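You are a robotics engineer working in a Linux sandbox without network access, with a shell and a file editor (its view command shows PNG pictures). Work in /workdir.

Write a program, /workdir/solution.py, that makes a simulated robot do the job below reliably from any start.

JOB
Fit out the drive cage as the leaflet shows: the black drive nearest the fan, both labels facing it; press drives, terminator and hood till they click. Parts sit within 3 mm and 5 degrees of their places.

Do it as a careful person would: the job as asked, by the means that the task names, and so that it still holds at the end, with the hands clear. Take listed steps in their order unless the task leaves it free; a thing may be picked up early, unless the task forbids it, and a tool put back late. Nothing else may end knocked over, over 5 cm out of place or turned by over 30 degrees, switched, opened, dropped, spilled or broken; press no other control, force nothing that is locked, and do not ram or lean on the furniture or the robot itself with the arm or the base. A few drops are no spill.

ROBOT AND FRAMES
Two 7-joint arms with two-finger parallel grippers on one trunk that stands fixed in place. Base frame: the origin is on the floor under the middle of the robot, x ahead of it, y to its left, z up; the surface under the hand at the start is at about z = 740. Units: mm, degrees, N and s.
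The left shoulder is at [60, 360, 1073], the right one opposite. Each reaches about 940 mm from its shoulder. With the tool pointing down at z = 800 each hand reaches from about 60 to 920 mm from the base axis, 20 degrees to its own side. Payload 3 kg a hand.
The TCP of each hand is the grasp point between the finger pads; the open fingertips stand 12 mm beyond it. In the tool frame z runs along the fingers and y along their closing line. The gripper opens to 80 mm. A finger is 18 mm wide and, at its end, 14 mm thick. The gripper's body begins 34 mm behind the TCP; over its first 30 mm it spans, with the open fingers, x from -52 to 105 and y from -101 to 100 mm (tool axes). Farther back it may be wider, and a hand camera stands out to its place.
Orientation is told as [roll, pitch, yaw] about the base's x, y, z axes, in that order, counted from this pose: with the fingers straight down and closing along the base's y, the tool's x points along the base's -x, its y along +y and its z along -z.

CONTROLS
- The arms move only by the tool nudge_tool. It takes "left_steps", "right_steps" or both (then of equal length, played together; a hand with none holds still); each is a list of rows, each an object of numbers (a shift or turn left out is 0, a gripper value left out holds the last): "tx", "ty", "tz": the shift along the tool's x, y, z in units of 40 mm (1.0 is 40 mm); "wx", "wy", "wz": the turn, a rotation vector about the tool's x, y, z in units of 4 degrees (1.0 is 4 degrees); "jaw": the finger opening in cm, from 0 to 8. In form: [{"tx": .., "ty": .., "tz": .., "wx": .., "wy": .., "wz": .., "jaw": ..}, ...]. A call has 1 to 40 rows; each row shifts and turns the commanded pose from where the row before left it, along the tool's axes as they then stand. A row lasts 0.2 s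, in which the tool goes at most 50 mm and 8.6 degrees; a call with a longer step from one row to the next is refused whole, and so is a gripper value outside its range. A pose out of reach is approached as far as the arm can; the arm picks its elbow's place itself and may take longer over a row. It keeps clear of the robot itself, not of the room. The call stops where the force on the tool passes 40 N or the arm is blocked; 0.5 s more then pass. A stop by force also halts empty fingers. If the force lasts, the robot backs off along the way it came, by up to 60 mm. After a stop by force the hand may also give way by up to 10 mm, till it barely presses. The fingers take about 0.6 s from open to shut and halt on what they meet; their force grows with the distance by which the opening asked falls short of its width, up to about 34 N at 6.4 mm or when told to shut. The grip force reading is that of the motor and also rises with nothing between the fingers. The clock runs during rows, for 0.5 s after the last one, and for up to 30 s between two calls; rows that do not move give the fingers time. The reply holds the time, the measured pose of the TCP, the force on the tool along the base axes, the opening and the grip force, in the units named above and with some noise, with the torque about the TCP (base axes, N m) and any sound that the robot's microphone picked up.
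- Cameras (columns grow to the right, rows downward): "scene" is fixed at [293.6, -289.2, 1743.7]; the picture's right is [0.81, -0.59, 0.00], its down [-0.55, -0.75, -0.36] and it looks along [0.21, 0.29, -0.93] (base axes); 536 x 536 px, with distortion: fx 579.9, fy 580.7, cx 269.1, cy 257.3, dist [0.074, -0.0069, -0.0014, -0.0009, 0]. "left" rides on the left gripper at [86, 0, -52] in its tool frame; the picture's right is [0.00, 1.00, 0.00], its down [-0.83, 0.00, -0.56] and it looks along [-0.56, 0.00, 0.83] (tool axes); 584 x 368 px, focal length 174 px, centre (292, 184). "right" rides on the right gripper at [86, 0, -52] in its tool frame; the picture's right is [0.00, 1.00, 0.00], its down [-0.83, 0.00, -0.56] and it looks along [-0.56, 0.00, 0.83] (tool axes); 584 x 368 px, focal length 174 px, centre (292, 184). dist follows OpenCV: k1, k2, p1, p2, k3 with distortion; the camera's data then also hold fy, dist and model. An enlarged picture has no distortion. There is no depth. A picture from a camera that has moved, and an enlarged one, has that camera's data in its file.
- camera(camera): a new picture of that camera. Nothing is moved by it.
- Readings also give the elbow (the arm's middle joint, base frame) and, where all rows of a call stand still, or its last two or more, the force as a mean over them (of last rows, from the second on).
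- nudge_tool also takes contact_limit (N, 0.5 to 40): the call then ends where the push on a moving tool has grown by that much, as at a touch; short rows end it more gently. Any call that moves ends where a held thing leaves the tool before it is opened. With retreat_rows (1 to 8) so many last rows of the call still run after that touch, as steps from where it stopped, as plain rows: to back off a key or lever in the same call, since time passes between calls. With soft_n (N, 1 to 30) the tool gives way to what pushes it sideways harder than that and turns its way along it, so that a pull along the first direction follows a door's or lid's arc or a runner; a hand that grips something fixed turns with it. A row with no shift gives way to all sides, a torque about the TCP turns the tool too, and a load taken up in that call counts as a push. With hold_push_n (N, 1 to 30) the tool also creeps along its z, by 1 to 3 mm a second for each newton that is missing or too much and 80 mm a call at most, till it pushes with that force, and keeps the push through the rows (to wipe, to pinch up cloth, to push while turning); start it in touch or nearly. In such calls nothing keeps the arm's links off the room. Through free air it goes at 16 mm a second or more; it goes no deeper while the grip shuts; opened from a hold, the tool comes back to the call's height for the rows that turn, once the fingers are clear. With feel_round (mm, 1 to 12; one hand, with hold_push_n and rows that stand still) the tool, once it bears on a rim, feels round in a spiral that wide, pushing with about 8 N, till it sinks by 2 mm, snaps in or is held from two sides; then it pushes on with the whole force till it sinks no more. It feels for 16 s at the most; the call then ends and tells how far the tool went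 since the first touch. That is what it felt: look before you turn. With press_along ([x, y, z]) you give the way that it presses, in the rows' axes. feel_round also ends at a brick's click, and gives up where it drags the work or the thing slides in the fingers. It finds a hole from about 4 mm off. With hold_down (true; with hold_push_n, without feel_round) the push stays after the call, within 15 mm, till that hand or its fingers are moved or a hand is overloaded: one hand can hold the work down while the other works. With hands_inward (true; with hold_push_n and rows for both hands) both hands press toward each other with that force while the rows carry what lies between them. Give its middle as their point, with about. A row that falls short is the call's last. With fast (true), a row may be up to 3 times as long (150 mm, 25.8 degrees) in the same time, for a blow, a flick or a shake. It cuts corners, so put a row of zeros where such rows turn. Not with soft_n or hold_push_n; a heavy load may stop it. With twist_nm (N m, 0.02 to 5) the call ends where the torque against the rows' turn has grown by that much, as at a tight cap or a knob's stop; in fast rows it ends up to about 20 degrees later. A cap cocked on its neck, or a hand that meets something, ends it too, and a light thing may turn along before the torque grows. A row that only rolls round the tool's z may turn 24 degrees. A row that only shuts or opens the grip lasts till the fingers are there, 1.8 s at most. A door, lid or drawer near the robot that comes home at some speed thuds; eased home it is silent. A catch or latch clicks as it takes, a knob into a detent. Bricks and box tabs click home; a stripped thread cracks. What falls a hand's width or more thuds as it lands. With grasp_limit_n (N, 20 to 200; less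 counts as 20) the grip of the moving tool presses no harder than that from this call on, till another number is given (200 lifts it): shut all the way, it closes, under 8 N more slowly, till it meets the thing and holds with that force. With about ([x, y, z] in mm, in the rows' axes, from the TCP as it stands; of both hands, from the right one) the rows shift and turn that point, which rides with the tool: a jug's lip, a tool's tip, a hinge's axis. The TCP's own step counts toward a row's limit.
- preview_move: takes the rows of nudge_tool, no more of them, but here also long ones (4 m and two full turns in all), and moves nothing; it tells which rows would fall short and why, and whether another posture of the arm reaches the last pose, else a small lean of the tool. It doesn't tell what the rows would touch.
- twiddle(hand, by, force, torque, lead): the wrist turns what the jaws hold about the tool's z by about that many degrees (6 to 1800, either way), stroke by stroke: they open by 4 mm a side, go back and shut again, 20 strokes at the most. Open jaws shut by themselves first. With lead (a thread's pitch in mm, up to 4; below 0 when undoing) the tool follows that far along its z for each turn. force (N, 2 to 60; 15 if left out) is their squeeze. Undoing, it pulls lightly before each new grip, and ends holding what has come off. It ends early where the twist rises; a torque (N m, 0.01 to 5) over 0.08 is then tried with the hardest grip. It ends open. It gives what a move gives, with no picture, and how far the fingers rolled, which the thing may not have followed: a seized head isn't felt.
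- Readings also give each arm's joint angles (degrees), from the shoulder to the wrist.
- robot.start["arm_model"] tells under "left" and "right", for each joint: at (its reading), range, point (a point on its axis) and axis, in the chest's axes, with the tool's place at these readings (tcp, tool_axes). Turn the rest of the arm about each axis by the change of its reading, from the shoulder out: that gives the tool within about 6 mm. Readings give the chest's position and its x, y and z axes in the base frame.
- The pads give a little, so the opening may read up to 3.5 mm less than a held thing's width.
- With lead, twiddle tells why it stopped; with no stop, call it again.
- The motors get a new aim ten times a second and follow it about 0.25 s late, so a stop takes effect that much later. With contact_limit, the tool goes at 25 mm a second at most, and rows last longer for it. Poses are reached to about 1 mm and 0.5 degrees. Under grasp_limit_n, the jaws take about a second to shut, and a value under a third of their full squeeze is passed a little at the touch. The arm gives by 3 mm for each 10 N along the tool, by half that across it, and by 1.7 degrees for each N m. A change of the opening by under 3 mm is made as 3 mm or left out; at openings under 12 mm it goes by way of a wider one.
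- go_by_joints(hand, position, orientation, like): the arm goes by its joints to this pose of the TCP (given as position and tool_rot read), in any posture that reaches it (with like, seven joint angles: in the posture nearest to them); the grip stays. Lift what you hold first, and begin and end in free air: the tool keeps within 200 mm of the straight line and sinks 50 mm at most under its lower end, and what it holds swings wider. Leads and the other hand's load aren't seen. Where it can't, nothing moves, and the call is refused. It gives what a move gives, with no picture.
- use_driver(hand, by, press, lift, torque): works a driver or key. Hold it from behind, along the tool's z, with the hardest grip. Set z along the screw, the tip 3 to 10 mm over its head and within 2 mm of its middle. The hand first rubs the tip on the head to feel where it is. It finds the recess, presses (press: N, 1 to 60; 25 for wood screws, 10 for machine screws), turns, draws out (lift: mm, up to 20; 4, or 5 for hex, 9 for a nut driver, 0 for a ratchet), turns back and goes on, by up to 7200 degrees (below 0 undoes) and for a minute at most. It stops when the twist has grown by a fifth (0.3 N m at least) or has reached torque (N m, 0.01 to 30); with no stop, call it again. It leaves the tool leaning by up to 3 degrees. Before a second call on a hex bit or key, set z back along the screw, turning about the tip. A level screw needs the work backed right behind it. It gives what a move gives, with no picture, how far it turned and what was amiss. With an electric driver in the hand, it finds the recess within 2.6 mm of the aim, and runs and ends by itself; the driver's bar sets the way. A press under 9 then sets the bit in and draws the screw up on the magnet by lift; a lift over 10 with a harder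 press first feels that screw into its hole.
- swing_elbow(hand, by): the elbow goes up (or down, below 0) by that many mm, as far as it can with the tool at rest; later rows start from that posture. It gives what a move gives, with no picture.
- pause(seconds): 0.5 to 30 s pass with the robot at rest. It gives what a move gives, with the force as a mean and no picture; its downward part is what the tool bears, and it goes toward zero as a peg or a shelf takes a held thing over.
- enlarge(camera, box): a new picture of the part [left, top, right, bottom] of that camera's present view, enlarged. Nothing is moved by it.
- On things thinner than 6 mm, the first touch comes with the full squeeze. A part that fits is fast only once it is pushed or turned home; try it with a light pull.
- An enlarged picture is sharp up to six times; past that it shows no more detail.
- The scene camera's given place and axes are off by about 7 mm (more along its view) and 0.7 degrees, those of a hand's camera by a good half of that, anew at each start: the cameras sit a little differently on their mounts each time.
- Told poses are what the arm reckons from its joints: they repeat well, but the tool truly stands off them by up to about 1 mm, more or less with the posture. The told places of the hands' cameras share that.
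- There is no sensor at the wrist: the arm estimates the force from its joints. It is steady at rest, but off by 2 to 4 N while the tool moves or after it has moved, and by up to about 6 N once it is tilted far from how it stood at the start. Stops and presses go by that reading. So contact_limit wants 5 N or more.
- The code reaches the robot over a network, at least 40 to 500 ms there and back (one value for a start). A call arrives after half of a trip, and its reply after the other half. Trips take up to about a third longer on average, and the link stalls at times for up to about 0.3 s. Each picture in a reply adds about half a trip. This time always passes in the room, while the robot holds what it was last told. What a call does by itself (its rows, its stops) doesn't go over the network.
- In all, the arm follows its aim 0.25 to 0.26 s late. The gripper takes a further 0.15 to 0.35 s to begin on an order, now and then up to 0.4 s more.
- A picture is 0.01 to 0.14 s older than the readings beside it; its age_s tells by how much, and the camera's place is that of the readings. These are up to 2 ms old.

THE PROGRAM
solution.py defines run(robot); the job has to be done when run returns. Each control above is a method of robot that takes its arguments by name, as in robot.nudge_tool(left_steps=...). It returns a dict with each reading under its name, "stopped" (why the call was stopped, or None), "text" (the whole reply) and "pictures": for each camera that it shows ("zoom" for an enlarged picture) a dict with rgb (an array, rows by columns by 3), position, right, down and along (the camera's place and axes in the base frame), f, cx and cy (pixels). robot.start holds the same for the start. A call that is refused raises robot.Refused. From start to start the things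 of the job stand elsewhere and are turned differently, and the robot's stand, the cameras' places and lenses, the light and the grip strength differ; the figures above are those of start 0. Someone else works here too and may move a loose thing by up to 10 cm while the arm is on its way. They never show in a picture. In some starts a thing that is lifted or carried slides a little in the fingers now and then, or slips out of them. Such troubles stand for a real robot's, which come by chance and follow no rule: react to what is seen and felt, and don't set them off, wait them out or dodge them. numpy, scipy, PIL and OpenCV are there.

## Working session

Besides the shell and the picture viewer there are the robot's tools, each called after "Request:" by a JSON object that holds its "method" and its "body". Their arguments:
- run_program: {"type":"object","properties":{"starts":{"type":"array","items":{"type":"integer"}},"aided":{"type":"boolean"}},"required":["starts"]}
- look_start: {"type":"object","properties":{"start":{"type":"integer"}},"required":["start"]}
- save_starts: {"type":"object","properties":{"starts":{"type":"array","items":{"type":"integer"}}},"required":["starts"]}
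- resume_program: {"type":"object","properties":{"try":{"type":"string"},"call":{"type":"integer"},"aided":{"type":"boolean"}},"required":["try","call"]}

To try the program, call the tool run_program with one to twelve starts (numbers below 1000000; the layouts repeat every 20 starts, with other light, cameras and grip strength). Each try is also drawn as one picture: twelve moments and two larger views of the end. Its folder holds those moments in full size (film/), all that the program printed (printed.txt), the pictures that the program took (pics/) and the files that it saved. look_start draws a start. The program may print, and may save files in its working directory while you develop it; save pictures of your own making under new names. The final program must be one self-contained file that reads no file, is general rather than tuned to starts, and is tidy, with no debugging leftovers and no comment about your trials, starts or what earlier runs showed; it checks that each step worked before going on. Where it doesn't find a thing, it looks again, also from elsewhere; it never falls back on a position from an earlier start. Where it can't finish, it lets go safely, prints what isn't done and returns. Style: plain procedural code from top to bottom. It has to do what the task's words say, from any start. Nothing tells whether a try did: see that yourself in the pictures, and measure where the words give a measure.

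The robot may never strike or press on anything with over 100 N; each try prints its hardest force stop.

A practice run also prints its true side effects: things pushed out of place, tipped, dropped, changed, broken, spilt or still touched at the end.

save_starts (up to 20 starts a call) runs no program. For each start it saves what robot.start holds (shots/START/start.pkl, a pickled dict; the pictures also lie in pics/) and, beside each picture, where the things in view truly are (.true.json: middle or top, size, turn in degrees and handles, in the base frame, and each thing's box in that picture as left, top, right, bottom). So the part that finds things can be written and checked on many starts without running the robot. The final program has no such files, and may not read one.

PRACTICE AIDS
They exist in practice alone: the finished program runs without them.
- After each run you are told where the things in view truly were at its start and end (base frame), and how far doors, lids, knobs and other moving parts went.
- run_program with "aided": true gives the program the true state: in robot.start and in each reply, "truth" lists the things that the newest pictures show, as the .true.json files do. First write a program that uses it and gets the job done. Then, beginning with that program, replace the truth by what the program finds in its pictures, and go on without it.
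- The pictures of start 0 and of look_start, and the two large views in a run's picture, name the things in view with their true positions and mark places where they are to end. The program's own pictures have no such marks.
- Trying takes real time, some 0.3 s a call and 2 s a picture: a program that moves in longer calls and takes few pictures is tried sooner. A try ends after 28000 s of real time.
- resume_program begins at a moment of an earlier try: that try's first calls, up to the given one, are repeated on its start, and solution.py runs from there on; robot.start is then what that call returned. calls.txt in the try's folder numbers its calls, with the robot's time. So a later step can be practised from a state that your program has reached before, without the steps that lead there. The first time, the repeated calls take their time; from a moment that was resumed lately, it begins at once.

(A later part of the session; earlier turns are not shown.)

```bash
cd /workdir && cat p1_shapes.py p2_vision.py
```

```text
"""Fit out the drive cage: rails, silver drive, black drive, fan, filter, terminator, hood.

Every thing is a small set of bevelled blocks. Its pose is found by laying the edges of these blocks on the
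edges in the hand cameras' pictures. Poses are 4 x 4 matrices in the base frame; units are mm, degrees and N.
"""
import contextlib
import functools
import itertools

import cv2
import numpy as np
from scipy.optimize import least_squares, linear_sum_assignment
from scipy.spatial.transform import Rotation

# ---------------------------------------------------------------------------------------------- poses


def frame(at=(0, 0, 0), angles=(0, 0, 0)):
    pose = np.eye(4)
    pose[:3, :3] = Rotation.from_euler("xyz", angles, degrees=True).as_matrix()
    pose[:3, 3] = at
    return pose


def twist(step):
    """The pose for a shift and a rotation vector."""
    pose = frame(step[:3])
    pose[:3, :3] = Rotation.from_rotvec(step[3:], degrees=True).as_matrix()
    return pose


def untwist(pose):
    return np.r_[pose[:3, 3], Rotation.from_matrix(pose[:3, :3]).as_rotvec(degrees=True)]


def raised(pose, by, up=(0, 0, 1)):
    return frame(np.multiply(by, up)) @ pose


def carry(pose, points):
    points = np.asarray(points, float)
    return points @ pose[..., :3, :3].swapaxes(-1, -2) + (pose[:, None, :3, 3] if pose.ndim > 2 else pose[:3, 3])


def unit(vectors):
    return vectors / np.maximum(np.linalg.norm(vectors, axis=-1, keepdims=True), 1e-9)


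def dot(first, second):
    return (first * second).sum(-1, keepdims=True)


def wrap(angle):
    return (angle + 180) % 360 - 180


def heading(pose):
    return np.degrees(np.arctan2(pose[..., 1, 0], pose[..., 0, 0]))


inv = np.linalg.inv
DOWN, HALF_TURN = frame(angles=(0, 180, 0)), frame(angles=(0, 0, 180))
LOT = np.random.default_rng(0)

# --------------------------------------------------------------------------------------------- shapes

TABLE = 740.0
GREY, SLATE, CREAM, WHITE = (175, 175, 175), (85, 85, 90), (190, 186, 165), (210, 207, 195)
GREEN, STEEL, ORANGE, BLACK = (60, 85, 68), (105, 135, 155), (150, 78, 42), (50, 50, 51)
SILVER, TEAL, NAVY, PAPER = (185, 185, 185), (75, 145, 130), (85, 110, 155), (235, 232, 225)
MESH, BOARD = (120, 121, 124), (48, 115, 66)


def block(x, y, z, colour, bevel=(0, 0, 0, 0), rise=0):
    """A box; over its top `rise` mm the sides at x[0], x[1], y[0] and y[1] draw in by `bevel`."""
    inset = [*(bevel[:2] if x[0] < x[1] else bevel[1::-1]), *(bevel[2:] if y[0] < y[1] else bevel[:1:-1])]
    body = [[*sorted(x), *sorted(y), z[0], z[1] - rise, 0, 0, 0, 0, *colour]]
    return body + ([[*sorted(x), *sorted(y), z[1] - rise, z[1], *inset, *colour]] if rise else [])


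def slab(size, z, colour, at=(0, 0)):
    return block(at[0] + np.array([-.5, .5]) * size[0], at[1] + np.array([-.5, .5]) * size[1], z, colour)


def walls(outer, inner, z, colour, at=(0, 0), bevel=0, rise=0):
    (x, y), (a, b), (c, d) = at, np.divide(outer, 2), np.divide(inner, 2)
    blocks = []
    for s in (-1, 1):
        blocks += block((x + s * c, x + s * a), (y - b, y + b), z, colour, (0, bevel, bevel, bevel), rise)
        blocks += block((x - a, x + a), (y + s * d, y + s * b), z, colour, (bevel, bevel, 0, bevel), rise)
    return blocks


def cage_blocks():
    """The origin is on the table under the middle of the drive well; the fan is towards -y."""
    blocks = slab((220, 178), (0, 6), SLATE, (25, -32)) + slab((111.2, 94), (6, 12), GREEN)
    blocks += walls((117.3, 100), (111.2, 93.8), (6, 144.9), CREAM, bevel=1.3, rise=2)
    blocks += walls((124.2, 107), (116, 99), (133.8, 136.8), CREAM)
    for bay in (-25, 25):
        blocks += walls((64.7, 25.7), (47, 8), (12, 19.2), SLATE, (0, bay + 5.2))
        for s, t in itertools.product((-1, 1), (-1, 1)):
            blocks += block((s * 44.5, s * 55.6), (bay + t * 16.9, bay + t * 19.7), (12, 143.9), SLATE,
                            (0, 0, 1.2, 0), 2)
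            blocks += block((s * 44.5, s * 47), (bay + t * 14.4, bay + t * 16.9), (12, 143.9), SLATE,
                            (0, 1.2, 0, 0), 2)
    for s in (-1, 1):
        blocks += block((s * 40.4, s * 43.6), (-50, -93.3), (6, 109.7), SLATE, (1.25, 0, 0, 0), 2)
        for y, bevel in (((-50, -54.6), (0, 1.25)), ((-80.3, -83.5), (1, 1)), ((-90.1, -93.3), (1.25, 0))):
            blocks += block((s * 35.6, s * 40.4), y, (44.7, 109.7), SLATE, (0, 0, *bevel), 2)
    blocks += block((-40.4, 40.4), (-93.3, -50), (39, 44.7), SLATE)
    blocks += slab((26, 61.8), (6, 11.5), GREEN, (108.2, -87))
    blocks += walls((14.7, 48.9), (8, 42.2), (11.5, 21.5), WHITE, (108.2, -87))
    return blocks + slab((70.3, 13.2), (6, 6.3), WHITE, (0, -108)) + slab((44.2, 8.2), (6, 6.3), WHITE, (108.2, -46.9))


def rail_holder_blocks():
    blocks = slab((210.3, 180), (0, 8.6), STEEL) + block((-103.2, 103.2), (85.4, 89.1), (8.6, 26.9), STEEL)
    for x in (-78.3, -26.1, 26.1, 78.3):
        blocks += walls((14.9, 39.9), (10.1, 35.2), (8.6, 43.2), STEEL, (x, 38.1))
    blocks += walls((87.4, 32.1), (83, 27.7), (8.6, 23.1), STEEL, (-52.2, -50.2))
    return blocks + walls((87.4, 12.6), (83, 8.2), (8.6, 31.1), STEEL, (52.2, -50.2))


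def drive_holder_blocks():
    blocks = slab((200, 250.5), (0, 8.2), STEEL) + block((-98.2, 98.2), (120.7, 124.4), (8.2, 26.2), STEEL)
    for y in (24.1, 84.3):
        blocks += walls((109.1, 33.5), (104.2, 28.4), (8.2, 48.7), STEEL, (-30.1, y))
    return blocks + walls((16.7, 51.3), (7.8, 42.6), (8.2, 17.7), STEEL, (72.2, -40.1))


def rail_blocks():
    """The groove opens towards +x."""
    blocks = block((-4, 0), (-13.4, 13.4), (0, 146), ORANGE, (0, 2.2, 1.4, 1.4), 3.6)
    for s in (-1, 1):
        blocks += block((-4, 4), (s * 13.4, s * 16.5), (0, 127.8), ORANGE, (0, 0, 2, 0), 2.3)
    return blocks


def drive_blocks(colour):
    """The label faces -y; the plug hangs below the origin."""
    return (slab((101.6, 26), (0, 147), colour) + block((-39.1, 39.1), (-13.1, -13), (33.8, 134), PAPER)
            + block((-42.5, 42.5), (13, 13.1), (5, 81), BOARD) + slab((46, 7), (-7, 0), BLACK, (0, 5.2)))


def filter_blocks():
    blocks = slab((80, 6), (0, 7), WHITE) + slab((80, 6), (73, 80), WHITE) + slab((29.6, 5.7), (80, 102), WHITE)
    for x, width in ((-36.5, 7), (-11, 2), (11, 2), (36.5, 7)):
        blocks += slab((width, 6), (7, 73), WHITE, (x, 0))
    return blocks + slab((66, 4), (7, 73), MESH)


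def solid(blocks):
    """The faces of the blocks as planes, and points along the edges that stand out, with their directions."""
    rows = np.array(blocks, float)
    corners = np.array([[(b[i] + k * (1 - 2 * i) * b[6 + i], b[2 + j] + k * (1 - 2 * j) * b[8 + j], b[4 + k])
                         for k, j, i in itertools.product((0, 1), repeat=3)] for b in rows])
    normals = np.zeros((len(rows), 6, 3))
    for side in range(6):
        normals[:, side, side // 2] = 2 * (side % 2) - 1
    normals[:, :4, 2] = rows[:, 6:10] / (rows[:, 5] - rows[:, 4])[:, None]
    normals = unit(normals)
    shape = dict(normals=normals, offsets=np.einsum("bfc,bkc->bfk", normals, corners).max(2), colours=rows[:, 10:],
                 lows=corners.min(1), highs=corners.max(1), low=corners.min((0, 1)), high=corners.max((0, 1)))
    points, along = [], []
    for box, (a, bit) in itertools.product(corners, itertools.product(range(8), (1, 2, 4))):
        edge = box[a | bit] - box[a]
        length = np.linalg.norm(edge)
        if length > 1.2:
            count = max(1, int(length / (1.5 + length / 60)))
            points += [box[a] + edge * (i + .5) / count for i in range(count)]
            along += [edge / length] * count
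    points, along = np.array(points), np.array(along)
    u = unit(np.cross(along, (.37, .51, .77)))
    buried = sum(distance(shape, points + .03 * (np.cos(a) * u + np.sin(a) * np.cross(along, u))) < 0
                 for a in np.arange(24) * np.pi / 12)
    return dict(shape, points=points[buried < 12], along=along[buried < 12])


def distance(shape, points):
    """About how far the points lie outside the shape."""
    above = shape["normals"].transpose(1, 0, 2) @ points.T - shape["offsets"].T[:, :, None]
    return above.max(0).min(0)


@functools.cache
def gripper(opening):
    """The hand with its camera and fingers, in the tool frame; all but the fingers with some room to spare."""
    blocks = (block((-57, -25), (-23, 23), (-83, -42), GREY)
              + block((25, 80), (-9, 9), (-108, -67), GREY) + block((69, 113), (-19, 19), (-91, -46), GREY)
              + slab((100, 100), (-250, -105), GREY) + slab((64, 204), (-148, -105), GREY))
    return solid(blocks + hand_blocks(opening, 0))


def hand_blocks(opening, margin):
    """The palm and the fingers, which show in the hand camera's pictures."""
    blocks = slab((54, 208), (-105, -33), GREY)
    for s in (-1, 1):
        pad, back = s * (opening / 2 - margin / 3), s * (opening / 2 + 14.5 + margin)
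        blocks += block((-9 - margin, 9 + margin), (pad, back), (-10, 12 + margin), BLACK)
        blocks += block((-10.5 - margin, 10.5 + margin), (pad + s * 6, back + s * 14.5), (-36, -8), GREY,
                        (0, 0, 0, 13), 16)
    return blocks


SHAPES = {
    "cage": solid(cage_blocks()),
    "rail holder": solid(rail_holder_blocks()),
    "drive holder": solid(drive_holder_blocks()),
    "rail": solid(rail_blocks()),
    "silver drive": solid(drive_blocks(SILVER)),
    "black drive": solid(drive_blocks(BLACK)),
    "fan": solid(slab((80.4, 25.2), (0, 79.3), BLACK) + slab((29.8, 10.9), (79.3, 101.5), BLACK)),
    "filter": solid(filter_blocks()),
    "terminator": solid(slab((15, 47.1), (0, 30.6), TEAL) + slab((5.7, 39.7), (-6.2, 0), SILVER)),
    "hood": solid(walls((124, 106.8), (118, 100.8), (0, 32), NAVY) + slab((124, 106.8), (32, 34.3), NAVY)
                  + slab((58.2, 11.8), (34.3, 53.6), BLACK)),
}


STOCK = {
    "rail holder": {**{f"rail {i + 1}": frame((x, 38.1, 9.6), (0, 0, 180 * (x > 0)))
                       for i, x in enumerate((-78.3, -26.1, 26.1, 78.3))},
                    "fan": frame((-52.2, -50.2, 9.6)), "filter": frame((52.2, -50.2, 9.6))},
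    "drive holder": {"silver drive": frame((-30.1, 84.3, 17.6)), "black drive": frame((-30.1, 24.1, 17.6)),
                     "terminator": frame((72.2, -40.1, 19.4)), "hood": frame((-30, -65, 9.4))},
}


def joined(pieces):
    """One shape made of several, each with its pose."""
    normals = [shape["normals"] @ pose[:3, :3].T for shape, pose in pieces]
    offsets = [shape["offsets"] + turned @ pose[:3, 3] for turned, (shape, pose) in zip(normals, pieces)]
    points = np.concatenate([carry(pose, shape["points"]) for shape, pose in pieces])
    return dict(normals=np.concatenate(normals), offsets=np.concatenate(offsets),
                points=points, low=points.min(0), high=points.max(0),
                along=np.concatenate([shape["along"] @ pose[:3, :3].T for shape, pose in pieces]),
                colours=np.concatenate([shape["colours"] for shape, _ in pieces]))


def kind(name):
    return name.rstrip(" 1234")


def shape_of(name):
    return SHAPES[kind(name)]


def standing(pose, height=TABLE):
    """The pose, set upright at this height."""
    return frame((*pose[:2, 3], height), (0, 0, heading(pose)))


def middle_of(shape):
    return (shape["low"] + shape["high"]) / 2


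def outline(name, pose):
    """The corners of the box round a thing."""
    return carry(pose, list(itertools.product(*zip(shape_of(name)["low"], shape_of(name)["high"]))))



# --------------------------------------------------------------------------------------------- vision


def tint(colours):
    return np.log((colours[..., ::2] + 14) / (colours[..., 1:2] + 14))


def prepare(shot, pose, screen):
    """A picture with its gradients. `screen` lists the shapes, with poses, that ride in front of the camera."""
    image = cv2.GaussianBlur(shot["rgb"].astype(np.float32), (0, 0), .8)
    slopes = [cv2.Sobel(image, -1, *axis, scale=1 / 8) for axis in ((1, 0), (0, 1))]
    grain = np.percentile(np.sqrt((slopes[0] ** 2 + slopes[1] ** 2).mean(2)), 35)
    faint = .008 * cv2.GaussianBlur(image.mean(2), (0, 0), 2) + 1.7 * np.float32(grain) + .1
    return dict(rgb=shot["rgb"], slopes=slopes, faint=faint, tint=tint(image), pose=pose, screen=screen, f=shot["f"],
                centre=np.array([shot["cx"], shot["cy"]]) - .5, size=np.array(shot["rgb"].shape[1::-1]))


def project(picture, points):
    local = carry(inv(picture["pose"]), points)
    return picture["centre"] + picture["f"] * local[..., :2] / np.maximum(local[..., 2:], 1)


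def rays_through(picture, pixels):
    return unit(np.c_[(pixels - picture["centre"]) / picture["f"], np.ones(len(pixels))]) @ picture["pose"][:3, :3].T


def sample(image, pixels):
    return cv2.remap(image, pixels.astype(np.float32), None, cv2.INTER_LINEAR, borderMode=cv2.BORDER_CONSTANT)


def cast(scene, origin, rays):
    """How far each ray goes into the scene, and the colour and normal of the face that it meets."""
    depth, face = np.full(len(rays), np.inf), np.full((len(rays), 6), np.nan)
    for shape, pose in scene:
        middle = carry(pose, middle_of(shape)) - origin
        radius = np.linalg.norm(shape["high"] - shape["low"]) / 2
        near = np.flatnonzero(np.linalg.norm(np.cross(rays, middle), axis=1) < radius)
        normals = shape["normals"] @ pose[:3, :3].T
        gap = (shape["offsets"] + normals @ (pose[:3, 3] - origin)).astype(np.float32)
        slope = (normals @ rays[near].T + 1e-9).astype(np.float32)
        length = gap[:, :, None] / slope
        entries = np.where(slope < 0, length, 0)
        enter, leave = entries.max(1), np.where(slope < 0, np.inf, length).min(1)
        enter[(enter > leave) | (enter <= 0)] = np.inf
        hit = np.flatnonzero(enter.min(0) < depth[near])
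        first = enter[:, hit].argmin(0)
        depth[near[hit]] = enter[first, hit]
        face[near[hit]] = np.c_[shape["colours"][first], normals[first, entries[first, :, hit].argmax(1)]]
    return depth, face


def edges_in(picture, shape, pose, scene):
    """The edge points that should show: place, pixel, normal in the picture, the colours on both sides, weight."""
    eye, scene = picture["pose"][:3, 3], scene + picture["screen"] + [(shape, pose)]
    points, along = carry(pose, shape["points"]), shape["along"] @ pose[:3, :3].T
    pixels = project(picture, points)
    tangent = project(picture, points + along) - pixels
    span = np.linalg.norm(points - eye, axis=1)
    square = np.minimum(np.linalg.norm(tangent, axis=1) * span / picture["f"], 1)
    keep = np.flatnonzero((np.abs(pixels - picture["size"] / 2) < picture["size"] / 2 - 4).all(1) & (square > .1))
    keep = keep[np.linspace(0, len(keep) - 1, min(len(keep), 2200)).astype(int)]
    keep = keep[cast(scene, eye, unit(points[keep] - eye))[0] > span[keep] - .3]
    normal = unit(tangent[keep]) @ [[0, 1], [-1, 0]]
    beside = (pixels[keep] + np.multiply.outer((-2, -.3, .3, 2), normal)).reshape(-1, 2)
    faces = cast(scene, eye, rays_through(picture, beside))[1].reshape(4, len(keep), 6)
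    change = (np.abs(np.diff(np.log(faces[..., :3] + 14), axis=0)).mean(2)
              + .2 * np.linalg.norm(np.diff(faces[..., 3:], axis=0), axis=2))
    own, crowd = np.nan_to_num(change[1], nan=.5) + .03, np.nan_to_num(change[::2]).sum(0)
    weight = square[keep] * np.clip(own / .5, .3, 1) * own / (own + 2 * crowd)
    return points[keep], pixels[keep], normal, faces[::3, :, :3], weight


def matches(picture, pixels, normal, colours, reach):
    """The clearest fitting edges of the picture across each point: their offsets in pixels and their strengths."""
    offsets = np.arange(-reach, reach + 1.)
    tangent = normal @ [[0, 1], [-1, 0]]
    spots = pixels[:, None] + offsets[:, None] * normal[:, None]
    gx, gy = (sum(sample(s, spots + k * tangent[:, None]) for k in (-1.5, 0, 1.5)) / 3 for s in picture["slopes"])
    across, along = (gx * v[:, :1, None] + gy * v[:, 1:, None] for v in (normal, tangent))
    size = np.sqrt((across ** 2).mean(2))
    clear = np.maximum(size - 1.5 * np.sqrt((along ** 2).mean(2)), 0) ** 2
    strength = clear / (clear + sample(picture["faint"], spots) ** 2 + 1e-6)
    step = np.nan_to_num((colours[1] - colours[0]) / (colours.mean((0, 2))[:, None] + 14))
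    agree = (unit(across) * unit(step)[:, None]).sum(2)
    strength *= 1 - np.clip(np.linalg.norm(step, axis=1, keepdims=True) - .7, 0, .7) * np.clip(.3 - agree, 0, 1)
    for side, wanted in zip((-2.5, 2.5), tint(colours)):
        miss = np.linalg.norm(sample(picture["tint"], spots + side * normal[:, None]) - wanted[:, None], axis=2)
        allowed = .3 + .3 * np.linalg.norm(wanted, axis=1, keepdims=True)
        strength *= .3 + .7 / (1 + np.nan_to_num(miss / allowed) ** 6)
    before, peak, after = size[:, :-2], size[:, 1:-1], size[:, 2:]
    strength = strength[:, 1:-1] * (peak > before) * (peak >= after)
    place = offsets[1:-1] + np.clip((after - before) / np.maximum(4 * peak - 2 * after - 2 * before, 1e-9), -.5, .5)
    best = np.argsort(-strength, axis=1)[:, :6]
    return np.take_along_axis(place, best, 1), np.take_along_axis(strength, best, 1)


def fit(shape, guess, pictures, scene, spread, axes=None):
    """Lay the shape's edges on those of the pictures; gives the pose and the share of edges found.

    `spread` is the doubt about the guess, as three shifts and three turns in the frame `axes`.
    """
    if axes is None:
        axes = guess @ frame(middle_of(shape))
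    spread, total, share = np.array(spread, float), np.zeros(6), 0
    for scale in (1, .2, .05):
        moved = [axes @ twist(total + nudge) @ inv(axes) for nudge in np.r_[np.zeros((1, 6)), np.diag(spread) / 100]]
        parts = []
        for picture in pictures:
            points, pixels, normal, colours, weight = edges_in(picture, shape, moved[0] @ guess, scene)
            if len(points):
                rate = np.stack([((project(picture, carry(m @ inv(moved[0]), points)) - pixels) * normal).sum(1) * 100
                                 for m in moved[1:]], 1)
                reach = int(np.clip(2.5 * scale * np.linalg.norm(rate, axis=1).max(), 7, 70))
                places, strengths = matches(picture, pixels, normal, colours, reach)
                grain = np.maximum(.3 * picture["f"] / np.linalg.norm(points - picture["pose"][:3, 3], axis=1), 1)
                parts.append((rate / grain[:, None], weight, places / grain[:, None], strengths))
        if sum(part[1].sum() for part in parts) < 6:
            return guess, 0
        change, share = best_change(*map(np.concatenate, zip(*parts)), total / spread, scale)
        total += change * spread
    return axes @ twist(total) @ inv(axes) @ guess, share / np.mean([picture["clarity"] for picture in pictures])


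def best_change(rate, weight, places, strengths, gone, scale):
    """The change of pose, in units of its doubt, that puts most points on edges: drawn by lot, then refined."""
    def agreement(changes, width, rows=slice(None)):
        miss = places[rows] - (changes @ rate[rows].T)[:, :, None]
        return strengths[rows] * np.exp(-.5 * (miss / width) ** 2), miss

    def share(changes, width, rows=slice(None)):
        return agreement(changes, width, rows)[0].max(2) @ weight[rows] / weight[rows].sum()

    # Points that alone pin down some direction count for more than those of a long edge.
    leverage = (rate @ inv((rate.T * weight) @ rate / weight.sum() + np.eye(6) / 20) * rate).sum(1)
    weight = weight * np.sqrt(leverage + .5)
    width = max(1.5, .18 * scale * np.linalg.norm(rate, axis=1).mean())
    changes = np.zeros((1, 6))
    if scale > .1:
        drawn = np.random.default_rng(0).normal(size=(int(2000 * scale), 6)) * scale
        merit = share(drawn, width, slice(None, None, 1 + len(rate) // 200))
        changes = np.r_[changes, drawn[np.argsort(-merit)[:int(4 + 16 * scale)]]]
    for width in np.r_[np.geomspace(width, 1, 8), .9, .9]:
        pull, miss = agreement(changes, width)
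        trust = pull * (weight * 120 / weight.sum() / width ** 2)[:, None] / (pull.sum(2, keepdims=True) + .2)
        normal = (rate.T * trust.sum(2)[:, None]) @ rate + np.eye(6)
        changes += np.linalg.solve(normal, ((trust * miss).sum(2) @ rate - changes - gone)[:, :, None])[:, :, 0]
    shares = share(changes, 1.2)
    best = np.argmax(shares - .003 * ((changes + gone) ** 2).sum(1))
    return changes[best], shares[best]


def search(shape, height, picture, around, radius, count):
    """Likely poses of an upright shape with its origin at this height, by its level edges as seen from above."""
    above = np.array([0, 0, 1e4])
    span = np.linalg.norm(shape["points"] - above, axis=1)
    top = np.flatnonzero((cast([(shape, np.eye(4))], above, unit(shape["points"] - above))[0] > span - 3)
                         & (np.abs(shape["along"][:, 2]) < .01))
    top = top[np.linspace(0, len(top) - 1, min(len(top), 200)).astype(int)]
    points, lengthwise = shape["points"][top], np.abs(shape["along"][top, 0]) > .5
    extent = np.linalg.norm(points[:, :2], axis=1).max()
    cell = np.clip(extent / 55, 1.2, 2.5)
    inner, rim = int(radius / cell), int(extent / cell) + 2
    grid = np.stack(np.meshgrid(*[np.arange(-inner - rim, inner + rim + 1) * cell] * 2), 2) + around[:2]
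    levels = np.round(points[:, 2] / 3).astype(int)
    layers = {}
    for level in set(levels):
        spots = project(picture, np.dstack([grid, np.full(grid.shape[:2], height + 3. * level)]))
        gx, gy = (sample(s, spots) for s in picture["slopes"])
        dx, dy = (gx * d[..., :1] + gy * d[..., 1:] for d in np.gradient(spots, axis=(1, 0)))
        turn, power = ((dx + 1j * dy) ** 2).sum(2), (gx ** 2 + gy ** 2).mean(2)
        clear = power / (power + 4 * sample(picture["faint"], spots) ** 2 + 1e-6)
        layers[level] = (clear * turn / (np.abs(turn) + 1e-12)).astype(np.complex64)
    found = []
    for yaw in np.arange(0, 360, 3):
        score, answers = np.zeros((2 * inner + 1,) * 2, np.float32), {}
        for level, layer in layers.items():
            aligned = (layer * np.complex64(np.exp(-2j * np.radians(yaw)))).real
            for flag in (False, True):
                answer = np.maximum(-aligned if flag else aligned, 0)
                answers[level, flag] = cv2.dilate(answer * answer * answer, np.ones((3, 3)))
        shifts = np.round(carry(frame(angles=(0, 0, yaw)), points)[:, :2] / cell).astype(int) + rim
        for (x, y), level, flag in zip(shifts, levels, lengthwise):
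            score += answers[level, flag][y:y + len(score), x:x + len(score)]
        score = cv2.GaussianBlur(score, (0, 0), .8)
        for y, x in np.argwhere((score == cv2.dilate(score, np.ones((9, 9)))) & (score > .6 * score.max())):
            found.append((score[y, x], yaw, *grid[y + rim, x + rim]))
    poses = []
    for _, yaw, x, y in sorted(found, reverse=True):
        if all(np.hypot(*(pose[:2, 3] - (x, y))) > 10 or abs(wrap(heading(pose) - yaw)) > 15 for pose in poses):
            poses.append(frame((x, y, height), (0, 0, yaw)))
        if len(poses) == count:
            break
    return poses


def likeness(picture, colours, scene):
    """At half size: how much more each pixel looks like each colour than like the known scene; the scene's depth."""
    image = np.log(cv2.resize(picture["rgb"].astype(np.float32), None, None, .5, .5, cv2.INTER_AREA) + 14)
    rays = rays_through(picture, np.argwhere(image[..., 0])[:, ::-1] * 2 + .5)
    hits = [cast(scene + picture["screen"], picture["pose"][:3, 3], some) for some in np.array_split(rays, 8)]
    depth, face = (np.concatenate(part).reshape(*image.shape[:2], -1) for part in zip(*hits))
    bare = np.isinf(depth[..., 0])
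    face[bare] = (*GREY, 0, 0, 1)
    image -= np.median(image[bare], 0) - np.log(np.add(GREY, 14))

    def odds(colour, shade):
        vivid = np.log(colour + 14).std(-1)
        misses = [image - np.log(colour + 14 + glare * vivid[..., None]) for glare in (0, 200)]
        return np.exp(-.5 * np.min([((miss.mean(2) - shade) / .35) ** 2 + (miss.std(2) / (doubt + .025)) ** 2
                                    for miss, doubt in zip(misses, (.2 * vivid, .12 * vivid))], 0))

    known, maps = odds(face[..., :3], .55 * face[..., 5] - .5) + .05, []
    for colour in colours:
        expected = cv2.dilate((face[..., :3] == colour).all(2).astype(np.uint8), np.ones((3, 3)))
        maps.append(np.minimum(.6 - known / (odds(colour, -.1) + known), 1 - expected))
    return np.array(maps), depth[..., 0]


def skin(shape):
    """Points spread over a shape's faces, counted from its middle, with their colours and normals."""
    size, samples = shape["high"] - shape["low"], []
    for way in np.r_[np.eye(3), -np.eye(3)]:
        rays = unit(size * LOT.uniform(-.5, .5, (int(70 / abs(size @ way) / (1 / size).sum()) + 3, 3)) - 3e3 * way)
        depth, face = cast([(shape, np.eye(4))], middle_of(shape) + 3e3 * way, rays)
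        met = np.isfinite(depth)
        samples.append(np.c_[3e3 * way + rays[met] * depth[met, None], face[met]])
    return np.split(np.concatenate(samples), 3, axis=1)


def locate(shape, pictures, scene, around, radius, count):
    """Likely poses of a shape that may lie anyhow: those at which it covers blots of its colours in all pictures."""
    half = (shape["high"] - shape["low"]) / 2
    points, colours, normals = skin(shape)
    colours, paint, counts = np.unique(colours, axis=0, return_inverse=True, return_counts=True)
    ring = np.array([p for p in itertools.product((-1, -.6, 0, .6, 1), repeat=3) if (np.abs(p) == 1).sum() == 2])
    ring = ring * half + np.trunc(ring) * 5
    views = [(picture, *likeness(picture, colours, scene)) for picture in pictures]

    def read(picture, maps, depth, spots, layer=0):
        x, y = np.moveaxis(np.round(project(picture, spots) / 2 - .25).astype(int), -1, 0)
        inside = (x >= 0) & (y >= 0) & (x < depth.shape[1]) & (y < depth.shape[0])
        x, y, span = x * inside, y * inside, np.linalg.norm(spots - picture["pose"][:3, 3], axis=-1)
        return maps[layer, y, x] * inside * (depth[y, x] > span - 3)

    def merit(states):
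        axes = Rotation.from_rotvec(states[:, 3:]).as_matrix()
        spots, beside = (local @ axes.transpose(0, 2, 1) + states[:, None, :3] for local in (points, ring))
        astray = np.abs(states[:, :2] - around[:2]).max(1) - radius
        total = -np.maximum(TABLE - 1 - spots[..., 2].min(1), astray).clip(0) / 10
        for picture, maps, depth in views:
            eye = (picture["pose"][:3, 3] - states[:, None, :3]) @ axes
            facing = np.maximum(unit(eye[:, 0]) @ normals.T, 0)
            ends = [(side * half - eye) / (ring - eye) for side in (-1, 1)]
            outside = np.minimum(*ends).max(2) > np.maximum(*ends).min(2)
            total += (read(picture, maps, depth, spots, paint.ravel()) * facing).sum(1) / 50
            total -= (read(picture, np.maximum(maps.max(0), 0)[None], depth, beside) * outside).sum(1) / 40
        return total

    cloud, odds = LOT.uniform((-radius, -radius, 0), (radius, radius, 200), (300000, 3)) + (*around[:2], TABLE), 0
    for picture, maps, depth in views:
        blots = cv2.blur(maps[counts > len(points) / 8].max(0), (3, 3))
        too_wide = np.ones([int(np.median(half) * picture["f"] / 250) + 6] * 2)
        odds += read(picture, (blots - cv2.morphologyEx(blots, cv2.MORPH_OPEN, too_wide).clip(0))[None], depth, cloud)
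    odds = odds.clip(0) ** 3 + 1e-9
    middles = LOT.choice(cloud, 1500, p=odds / odds.sum())
    states = np.c_[middles, Rotation.from_quat(LOT.normal(size=(1500, 4))).as_rotvec()]
    merits = merit(states)
    for step in np.geomspace(18, 1.5, 90):
        change = LOT.normal(size=states.shape) * LOT.uniform(0, 1.2 * step, (len(states), 1))
        turns = Rotation.from_rotvec(change[:, 3:] * 1.3 / np.linalg.norm(half)) * Rotation.from_rotvec(states[:, 3:])
        tried = np.c_[states[:, :3] + change[:, :3], turns.as_rotvec()]
        scores = merit(tried)
        states, merits = np.where((scores > merits)[:, None], tried, states), np.maximum(scores, merits)
        keep = np.argsort(-merits)[:int(len(merits) * .97) + 3]
        states, merits = states[keep], merits[keep]
    best = []
    for state in states:
        if len(best) < count and all(np.linalg.norm((state - other)[:3]) > 15 for other in best):
            best.append(state)
    return [twist(np.r_[state[:3], np.degrees(state[3:])]) @ frame(-middle_of(shape)) for state in best]
```

```bash
cd /workdir && cat p3_motion.py
```

```text
# --------------------------------------------------------------------------------------------- motion

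NOW = {}  # the robot and its latest readings
ARMS = {"left": dict(side=1), "right": dict(side=-1)}
OTHER = {"left": "right", "right": "left"}
WORLD = {}  # the pose of each thing that is not in a hand
BASE = {}  # for each part, the holder or cage that it stands on; None if it lies loose
HINTS = {}  # for a part that has slipped out, the poses at which it may have come to rest
CLICKED = set()


class Trouble(Exception):
    """A step did not go as planned."""


def attempt(step, *arguments):
    """Do a step and tell whether it worked."""
    try:
        step(*arguments)
    except Trouble as trouble:
        print(f"Trouble: {trouble}.")
        return False
    return True


def call(control, **arguments):
    try:
        reply = getattr(NOW["robot"], control)(**arguments)
    except NOW["robot"].Refused as refusal:
        raise Trouble(f"{control} was refused: {refusal}") from refusal
    NOW.update(reply)
    NOW["clicks"] += any(sound in str(reply.get("heard")) for sound in ("snap", "click"))
    return reply


def tool(hand):
    return frame(NOW[hand + "_position"], NOW[hand + "_tool_rot"]) @ DOWN


def pose_of(base):
    return WORLD[base] if base else np.eye(4)


def camera_pose(shot):
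    pose = frame(shot["position"])
    pose[:3, :3] = Rotation.from_matrix(np.transpose([shot["right"], shot["down"], shot["along"]])).as_matrix()
    return pose


def wake(robot):
    NOW.update(robot.start, robot=robot, clicks=0)
    for notes in (WORLD, BASE, HINTS, CLICKED):
        notes.clear()
    for hand, arm in ARMS.items():
        shot = robot.start["pictures"][hand]
        shoulder = NOW["chest position"] + np.dot(robot.start["arm_model"][hand]["point"][0], NOW["chest axes"])
        ground = np.median(shot["rgb"], (0, 1)) + 1  # mostly the grey table, so it tells the camera's colour cast
        arm.update(aim=tool(hand), shoulder=shoulder, camera=inv(tool(hand)) @ camera_pose(shot), mount=np.eye(4),
                   lens={key: shot[key] for key in ("f", "cx", "cy")}, size=np.array(shot["rgb"].shape[1::-1]),
                   balance=np.float32((1.02, 1, .94) * (ground[1] / ground)), clarity=.8, held=None)
    NOW["wall"] = ARMS["right"]["shoulder"][1] - 190  # the y beyond which the room is not taken to be free


def posture(hand, pose):
    """The arm at this tool pose, elbow up: elbow, wrist, the span from shoulder to wrist and the wrist's angles."""
    shoulder, (x, y, axis, tcp) = ARMS[hand]["shoulder"], np.moveaxis(pose[..., :3, :], -1, 0)
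    forearm = unit(tcp - shoulder)
    for _ in range(4):
        out = unit(forearm - axis * dot(forearm, axis))
        wrist = tcp - 207 * axis - 88 * out
        way = unit(wrist - shoulder)
        span, up = dot(wrist - shoulder, way), unit((0, 0, 1) - way * way[..., 2:])
        near = (span ** 2 + 326.6 ** 2 - 392.8 ** 2) / (2 * span)
        elbow = shoulder + near * way + np.sqrt(np.maximum(326.6 ** 2 - near ** 2, 0)) * up
        forearm = unit(wrist - elbow - 82 * up)
    roll, bend = np.arccos(np.clip([dot(unit(np.cross(forearm, axis)), np.cross(up, way)), dot(forearm, axis)], -1, 1))
    turn = -ARMS[hand]["side"] * np.arctan2(dot(out, y), -dot(out, x))
    return elbow, wrist, span[..., 0], np.degrees([roll, bend, turn])[..., 0]


def within_reach(hand, pose, span=706):
    """The pose, drawn level towards the shoulder as far as the arm needs."""
    for _ in range(3):
        inward = unit((ARMS[hand]["shoulder"] - pose[:3, 3]) * (1, 1, 0))
        pose = frame(inward * max(posture(hand, pose)[2] - span, 0)) @ pose
    return pose


def stance(hand, pose):
    """Position, roll, pitch and yaw, with the yaw counted within the wrist's range."""
    roll, pitch, yaw = Rotation.from_matrix((pose @ DOWN)[:3, :3]).as_euler("xyz", degrees=True)
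    x, y, _ = pose[:3, 3] - ARMS[hand]["shoulder"]
    middle = np.degrees(np.arctan2(y, x)) - 45 * ARMS[hand]["side"]
    return np.r_[pose[:3, 3], roll, pitch, middle + wrap(yaw - middle)]


def line(hand, start, goal, step=40, eased=True):
    """Poses one row apart from `start` to `goal`."""
    a, b = stance(hand, start), stance(hand, goal)
    rows = max(np.linalg.norm((b - a)[:3]) / step, np.abs(b - a)[3:].sum() / 7.5)
    count = int(rows) + (3 if eased and rows > .3 else 1)
    pace = np.minimum(np.minimum(np.arange(count) + 1, count - np.arange(count)), 3 if eased else 1) / 3
    return [frame(s[:3], s[3:]) @ DOWN for s in a + np.outer(np.cumsum(pace) / pace.sum(), b - a)]


def follow(hand, poses, jaw=None, **options):
    """Take the tool through poses that are one row apart; tells why it stopped, if it did."""
    arm = ARMS[hand]
    for first in range(0, len(poses), 40):
        batch = poses[first:first + 40]
        steps = [untwist(inv(a) @ b) / (40, 40, 40, 4, 4, 4) for a, b in zip([arm["aim"]] + batch, batch)]
        rows = [dict(zip(("tx", "ty", "tz", "wx", "wy", "wz"), step.tolist())) for step in steps]
        if jaw is not None:
            rows[0]["jaw"] = min(jaw / 10, 8)
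        stopped = call("nudge_tool", **{hand + "_steps": rows}, **options)["stopped"]
        arm["aim"] = tool(hand) if stopped else batch[-1]
        if arm["held"] and NOW[hand + "_width"] < arm["width"] - 2:
            name, arm["held"] = arm["held"], None
            WORLD[name], BASE[name] = pose_of(BASE[name]) @ arm["origin"], None
            HINTS[name] = [standing(tool(hand) @ arm["grip"], TABLE - shape_of(name)["low"][2]), arm["goal"]]
            raise Trouble(f"the {name} slipped out of the fingers")
        if stopped:
            return stopped
    return None


def glide(hand, poses, jaw=None):
    """A move through free air, which has to arrive; where it falls short, the rest is tried once more."""
    for _ in range(2):
        stopped = follow(hand, poses, jaw)
        miss = np.linalg.norm(untwist(inv(poses[-1]) @ tool(hand)).reshape(2, 3), axis=1)
        if (miss > (2.5, 1.5)).any():
            ARMS[hand]["aim"] = tool(hand)
        if not stopped and (miss < (8, 4)).all():
            return
        if stopped or miss[0] > 30:
            break
        poses = line(hand, tool(hand), poses[-1])
    raise Trouble(f"the {hand} arm did not arrive ({stopped or 'out of reach'})")


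def move(hand, goal, step=40, jaw=None):
    glide(hand, line(hand, ARMS[hand]["aim"], goal, step), jaw)


def creep(hand, by, limit, up=(0, 0, 1)):
    """A straight move up or down, slowest near both ends, that ends at a push of `limit`; tells whether it did."""
    start, way = ARMS[hand]["aim"], [0]
    while way[-1] < abs(by):
        way.append(min(way[-1] + (4.9 if 26 < way[-1] < abs(by) - 18 else 2.2), abs(by)))
    stopped = follow(hand, [raised(start, np.sign(by) * gone, up) for gone in way[1:]], contact_limit=limit)
    if "row's line" in str(stopped):
        ARMS[hand]["aim"] = raised(start, (tool(hand) - start)[:3, 3] @ up, up)
    return bool(stopped)


def descend(hand, goal):
    """Level to above the goal, then down to it; nothing may be in the way."""
    drop = max(ARMS[hand]["aim"][2, 3] - goal[2, 3], 0)
    move(hand, raised(goal, drop), 15)
    if drop > 0 and creep(hand, -drop, 8):
        move(hand, raised(ARMS[hand]["aim"], 8))
        raise Trouble(f"the {hand} hand met something on its way down")


def settle(hand, goal, tip):
    """Bring the point `tip` of the tool frame onto its place at `goal`, by the running mean of the arm's misses."""
    for count in (1, 2, 3):
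        miss = carry(goal, tip) - carry(tool(hand), tip)
        if np.linalg.norm(miss[:2]) < .4 and abs(miss[2]) < 1:
            return
        move(hand, frame(miss / max(count - .5, 1)) @ ARMS[hand]["aim"])


def bear(hand, force):
    """Shift the aim by as much as the arm gives, so that the force on the tool comes close to this one."""
    axes, aim = tool(hand)[:3, :3], ARMS[hand]["aim"]
    shift = axes @ ((NOW[hand + "_force"] - force) @ axes * (.13, .13, .29))
    follow(hand, [frame(shift * part) @ aim for part in (.5, 1, 1, 1, 1)])


def jaws(hand, opening):
    """Open or shut the fingers; gives their width, or 0 if the hand was pushed away meanwhile."""
    stopped = follow(hand, [ARMS[hand]["aim"]], opening)
    follow(hand, [ARMS[hand]["aim"]] * 2)
    return 0 if stopped else NOW[hand + "_width"]


def ceiling():
    """A height a little above all things."""
    return max([outline(name, place)[:, 2].max() for name, place in WORLD.items()] + [TABLE + 165]) + 22


def aloft(pose, load=None):
    """The pose, shifted so that the hand and its load (name and grip) pass over all things and clear of the wall."""
    points = gripper(80)["points"] if load is None else np.r_[gripper(80)["points"], outline(*load)]
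    return frame(np.maximum((-np.inf, NOW["wall"], ceiling()) - carry(pose, points).min(0), 0)) @ pose


def load_of(hand):
    return (ARMS[hand]["held"], ARMS[hand]["grip"]) if ARMS[hand]["held"] else None


def straighten(hand):
    """Turns of the hand draw the elbow aside; bring it back to the top, with the tool where it is."""
    joints, (x, y, _) = np.array(NOW[hand + "_joint angles"]), tool(hand)[:3, 3] - ARMS[hand]["shoulder"]
    if abs(joints[2]) > 15:
        joints[[0, 2]] = np.degrees(np.arctan2(y, x)), 0
        with contextlib.suppress(Trouble):
            call("go_by_joints", hand=hand, position=NOW[hand + "_position"], orientation=NOW[hand + "_tool_rot"],
                 like=joints.tolist())
        ARMS[hand]["aim"] = tool(hand)


def travel(hand, goal, jaw=None):
    """Up and across to above the goal, with the other arm out of the way. Empty fingers take the opening."""
    start, load = ARMS[hand]["aim"], load_of(hand)
    if not np.allclose(goal, parking(hand)):
        park(OTHER[hand])
    up = within_reach(hand, aloft(start, load))
    path = [] if np.allclose(start, up, atol=.5) else line(hand, start, up)
    if not load:
        if path:
            glide(hand, path)
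        straighten(hand)
        path = []
    for pose in line(hand, up, aloft(goal, load), 36):
        path += line(hand, ([ARMS[hand]["aim"]] + path)[-1], within_reach(hand, aloft(pose, load)), 48, False)
    glide(hand, path, None if load else jaw)
    if not load:
        straighten(hand)


def parking(hand):
    """The left hand waits out to its side, the right one short of the wall."""
    shoulder = ARMS[hand]["shoulder"]
    aside = 280 if hand == "left" else NOW["wall"] + 190 - shoulder[1]
    return frame(shoulder + (0, 0, 77), (0, 0, np.degrees(np.arcsin(aside / 480)))) @ frame((480, 0, 0)) @ DOWN


def park(hand):
    if np.linalg.norm((ARMS[hand]["aim"] - parking(hand))[:3, 3]) > 20:
        travel(hand, parking(hand))


def clearance(hand, pose, opening, things):
    """The least gap between the hand or forearm at this pose and the things or the bounds of the free room."""
    body = gripper(opening)
    elbow, wrist = posture(hand, pose)[:2]
    forearm = wrist + np.outer(np.linspace(0, 1, 9), elbow - wrist)
    points = carry(pose, body["points"][::3])
    bounds = np.array([(0, 0, 1), (0, 1, 0), (-.81, 0, .58), (0, -.71, .71)])
    sides = (0, NOW["wall"], 0, WORLD["rail holder"][1, 3] + 400)
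    limits = (bounds * [(NOW["back"], y, TABLE) for y in sides]).sum(1)
    gap = (np.minimum((carry(pose, body["points"]) @ bounds.T).min(0), (forearm @ bounds.T).min(0) - 65) - limits).min()
    for name, place in things.items():
        shape = shape_of(name)
        if gap > 0 and np.linalg.norm(place[:2, 3] - pose[:2, 3]) < 450:
            gap = min(gap, distance(shape, carry(inv(place), points)).min(),
                      distance(shape, carry(inv(place), forearm)).min() - 65,
                      distance(body, carry(inv(pose) @ place, shape["points"][::2])).min())
    return gap
```

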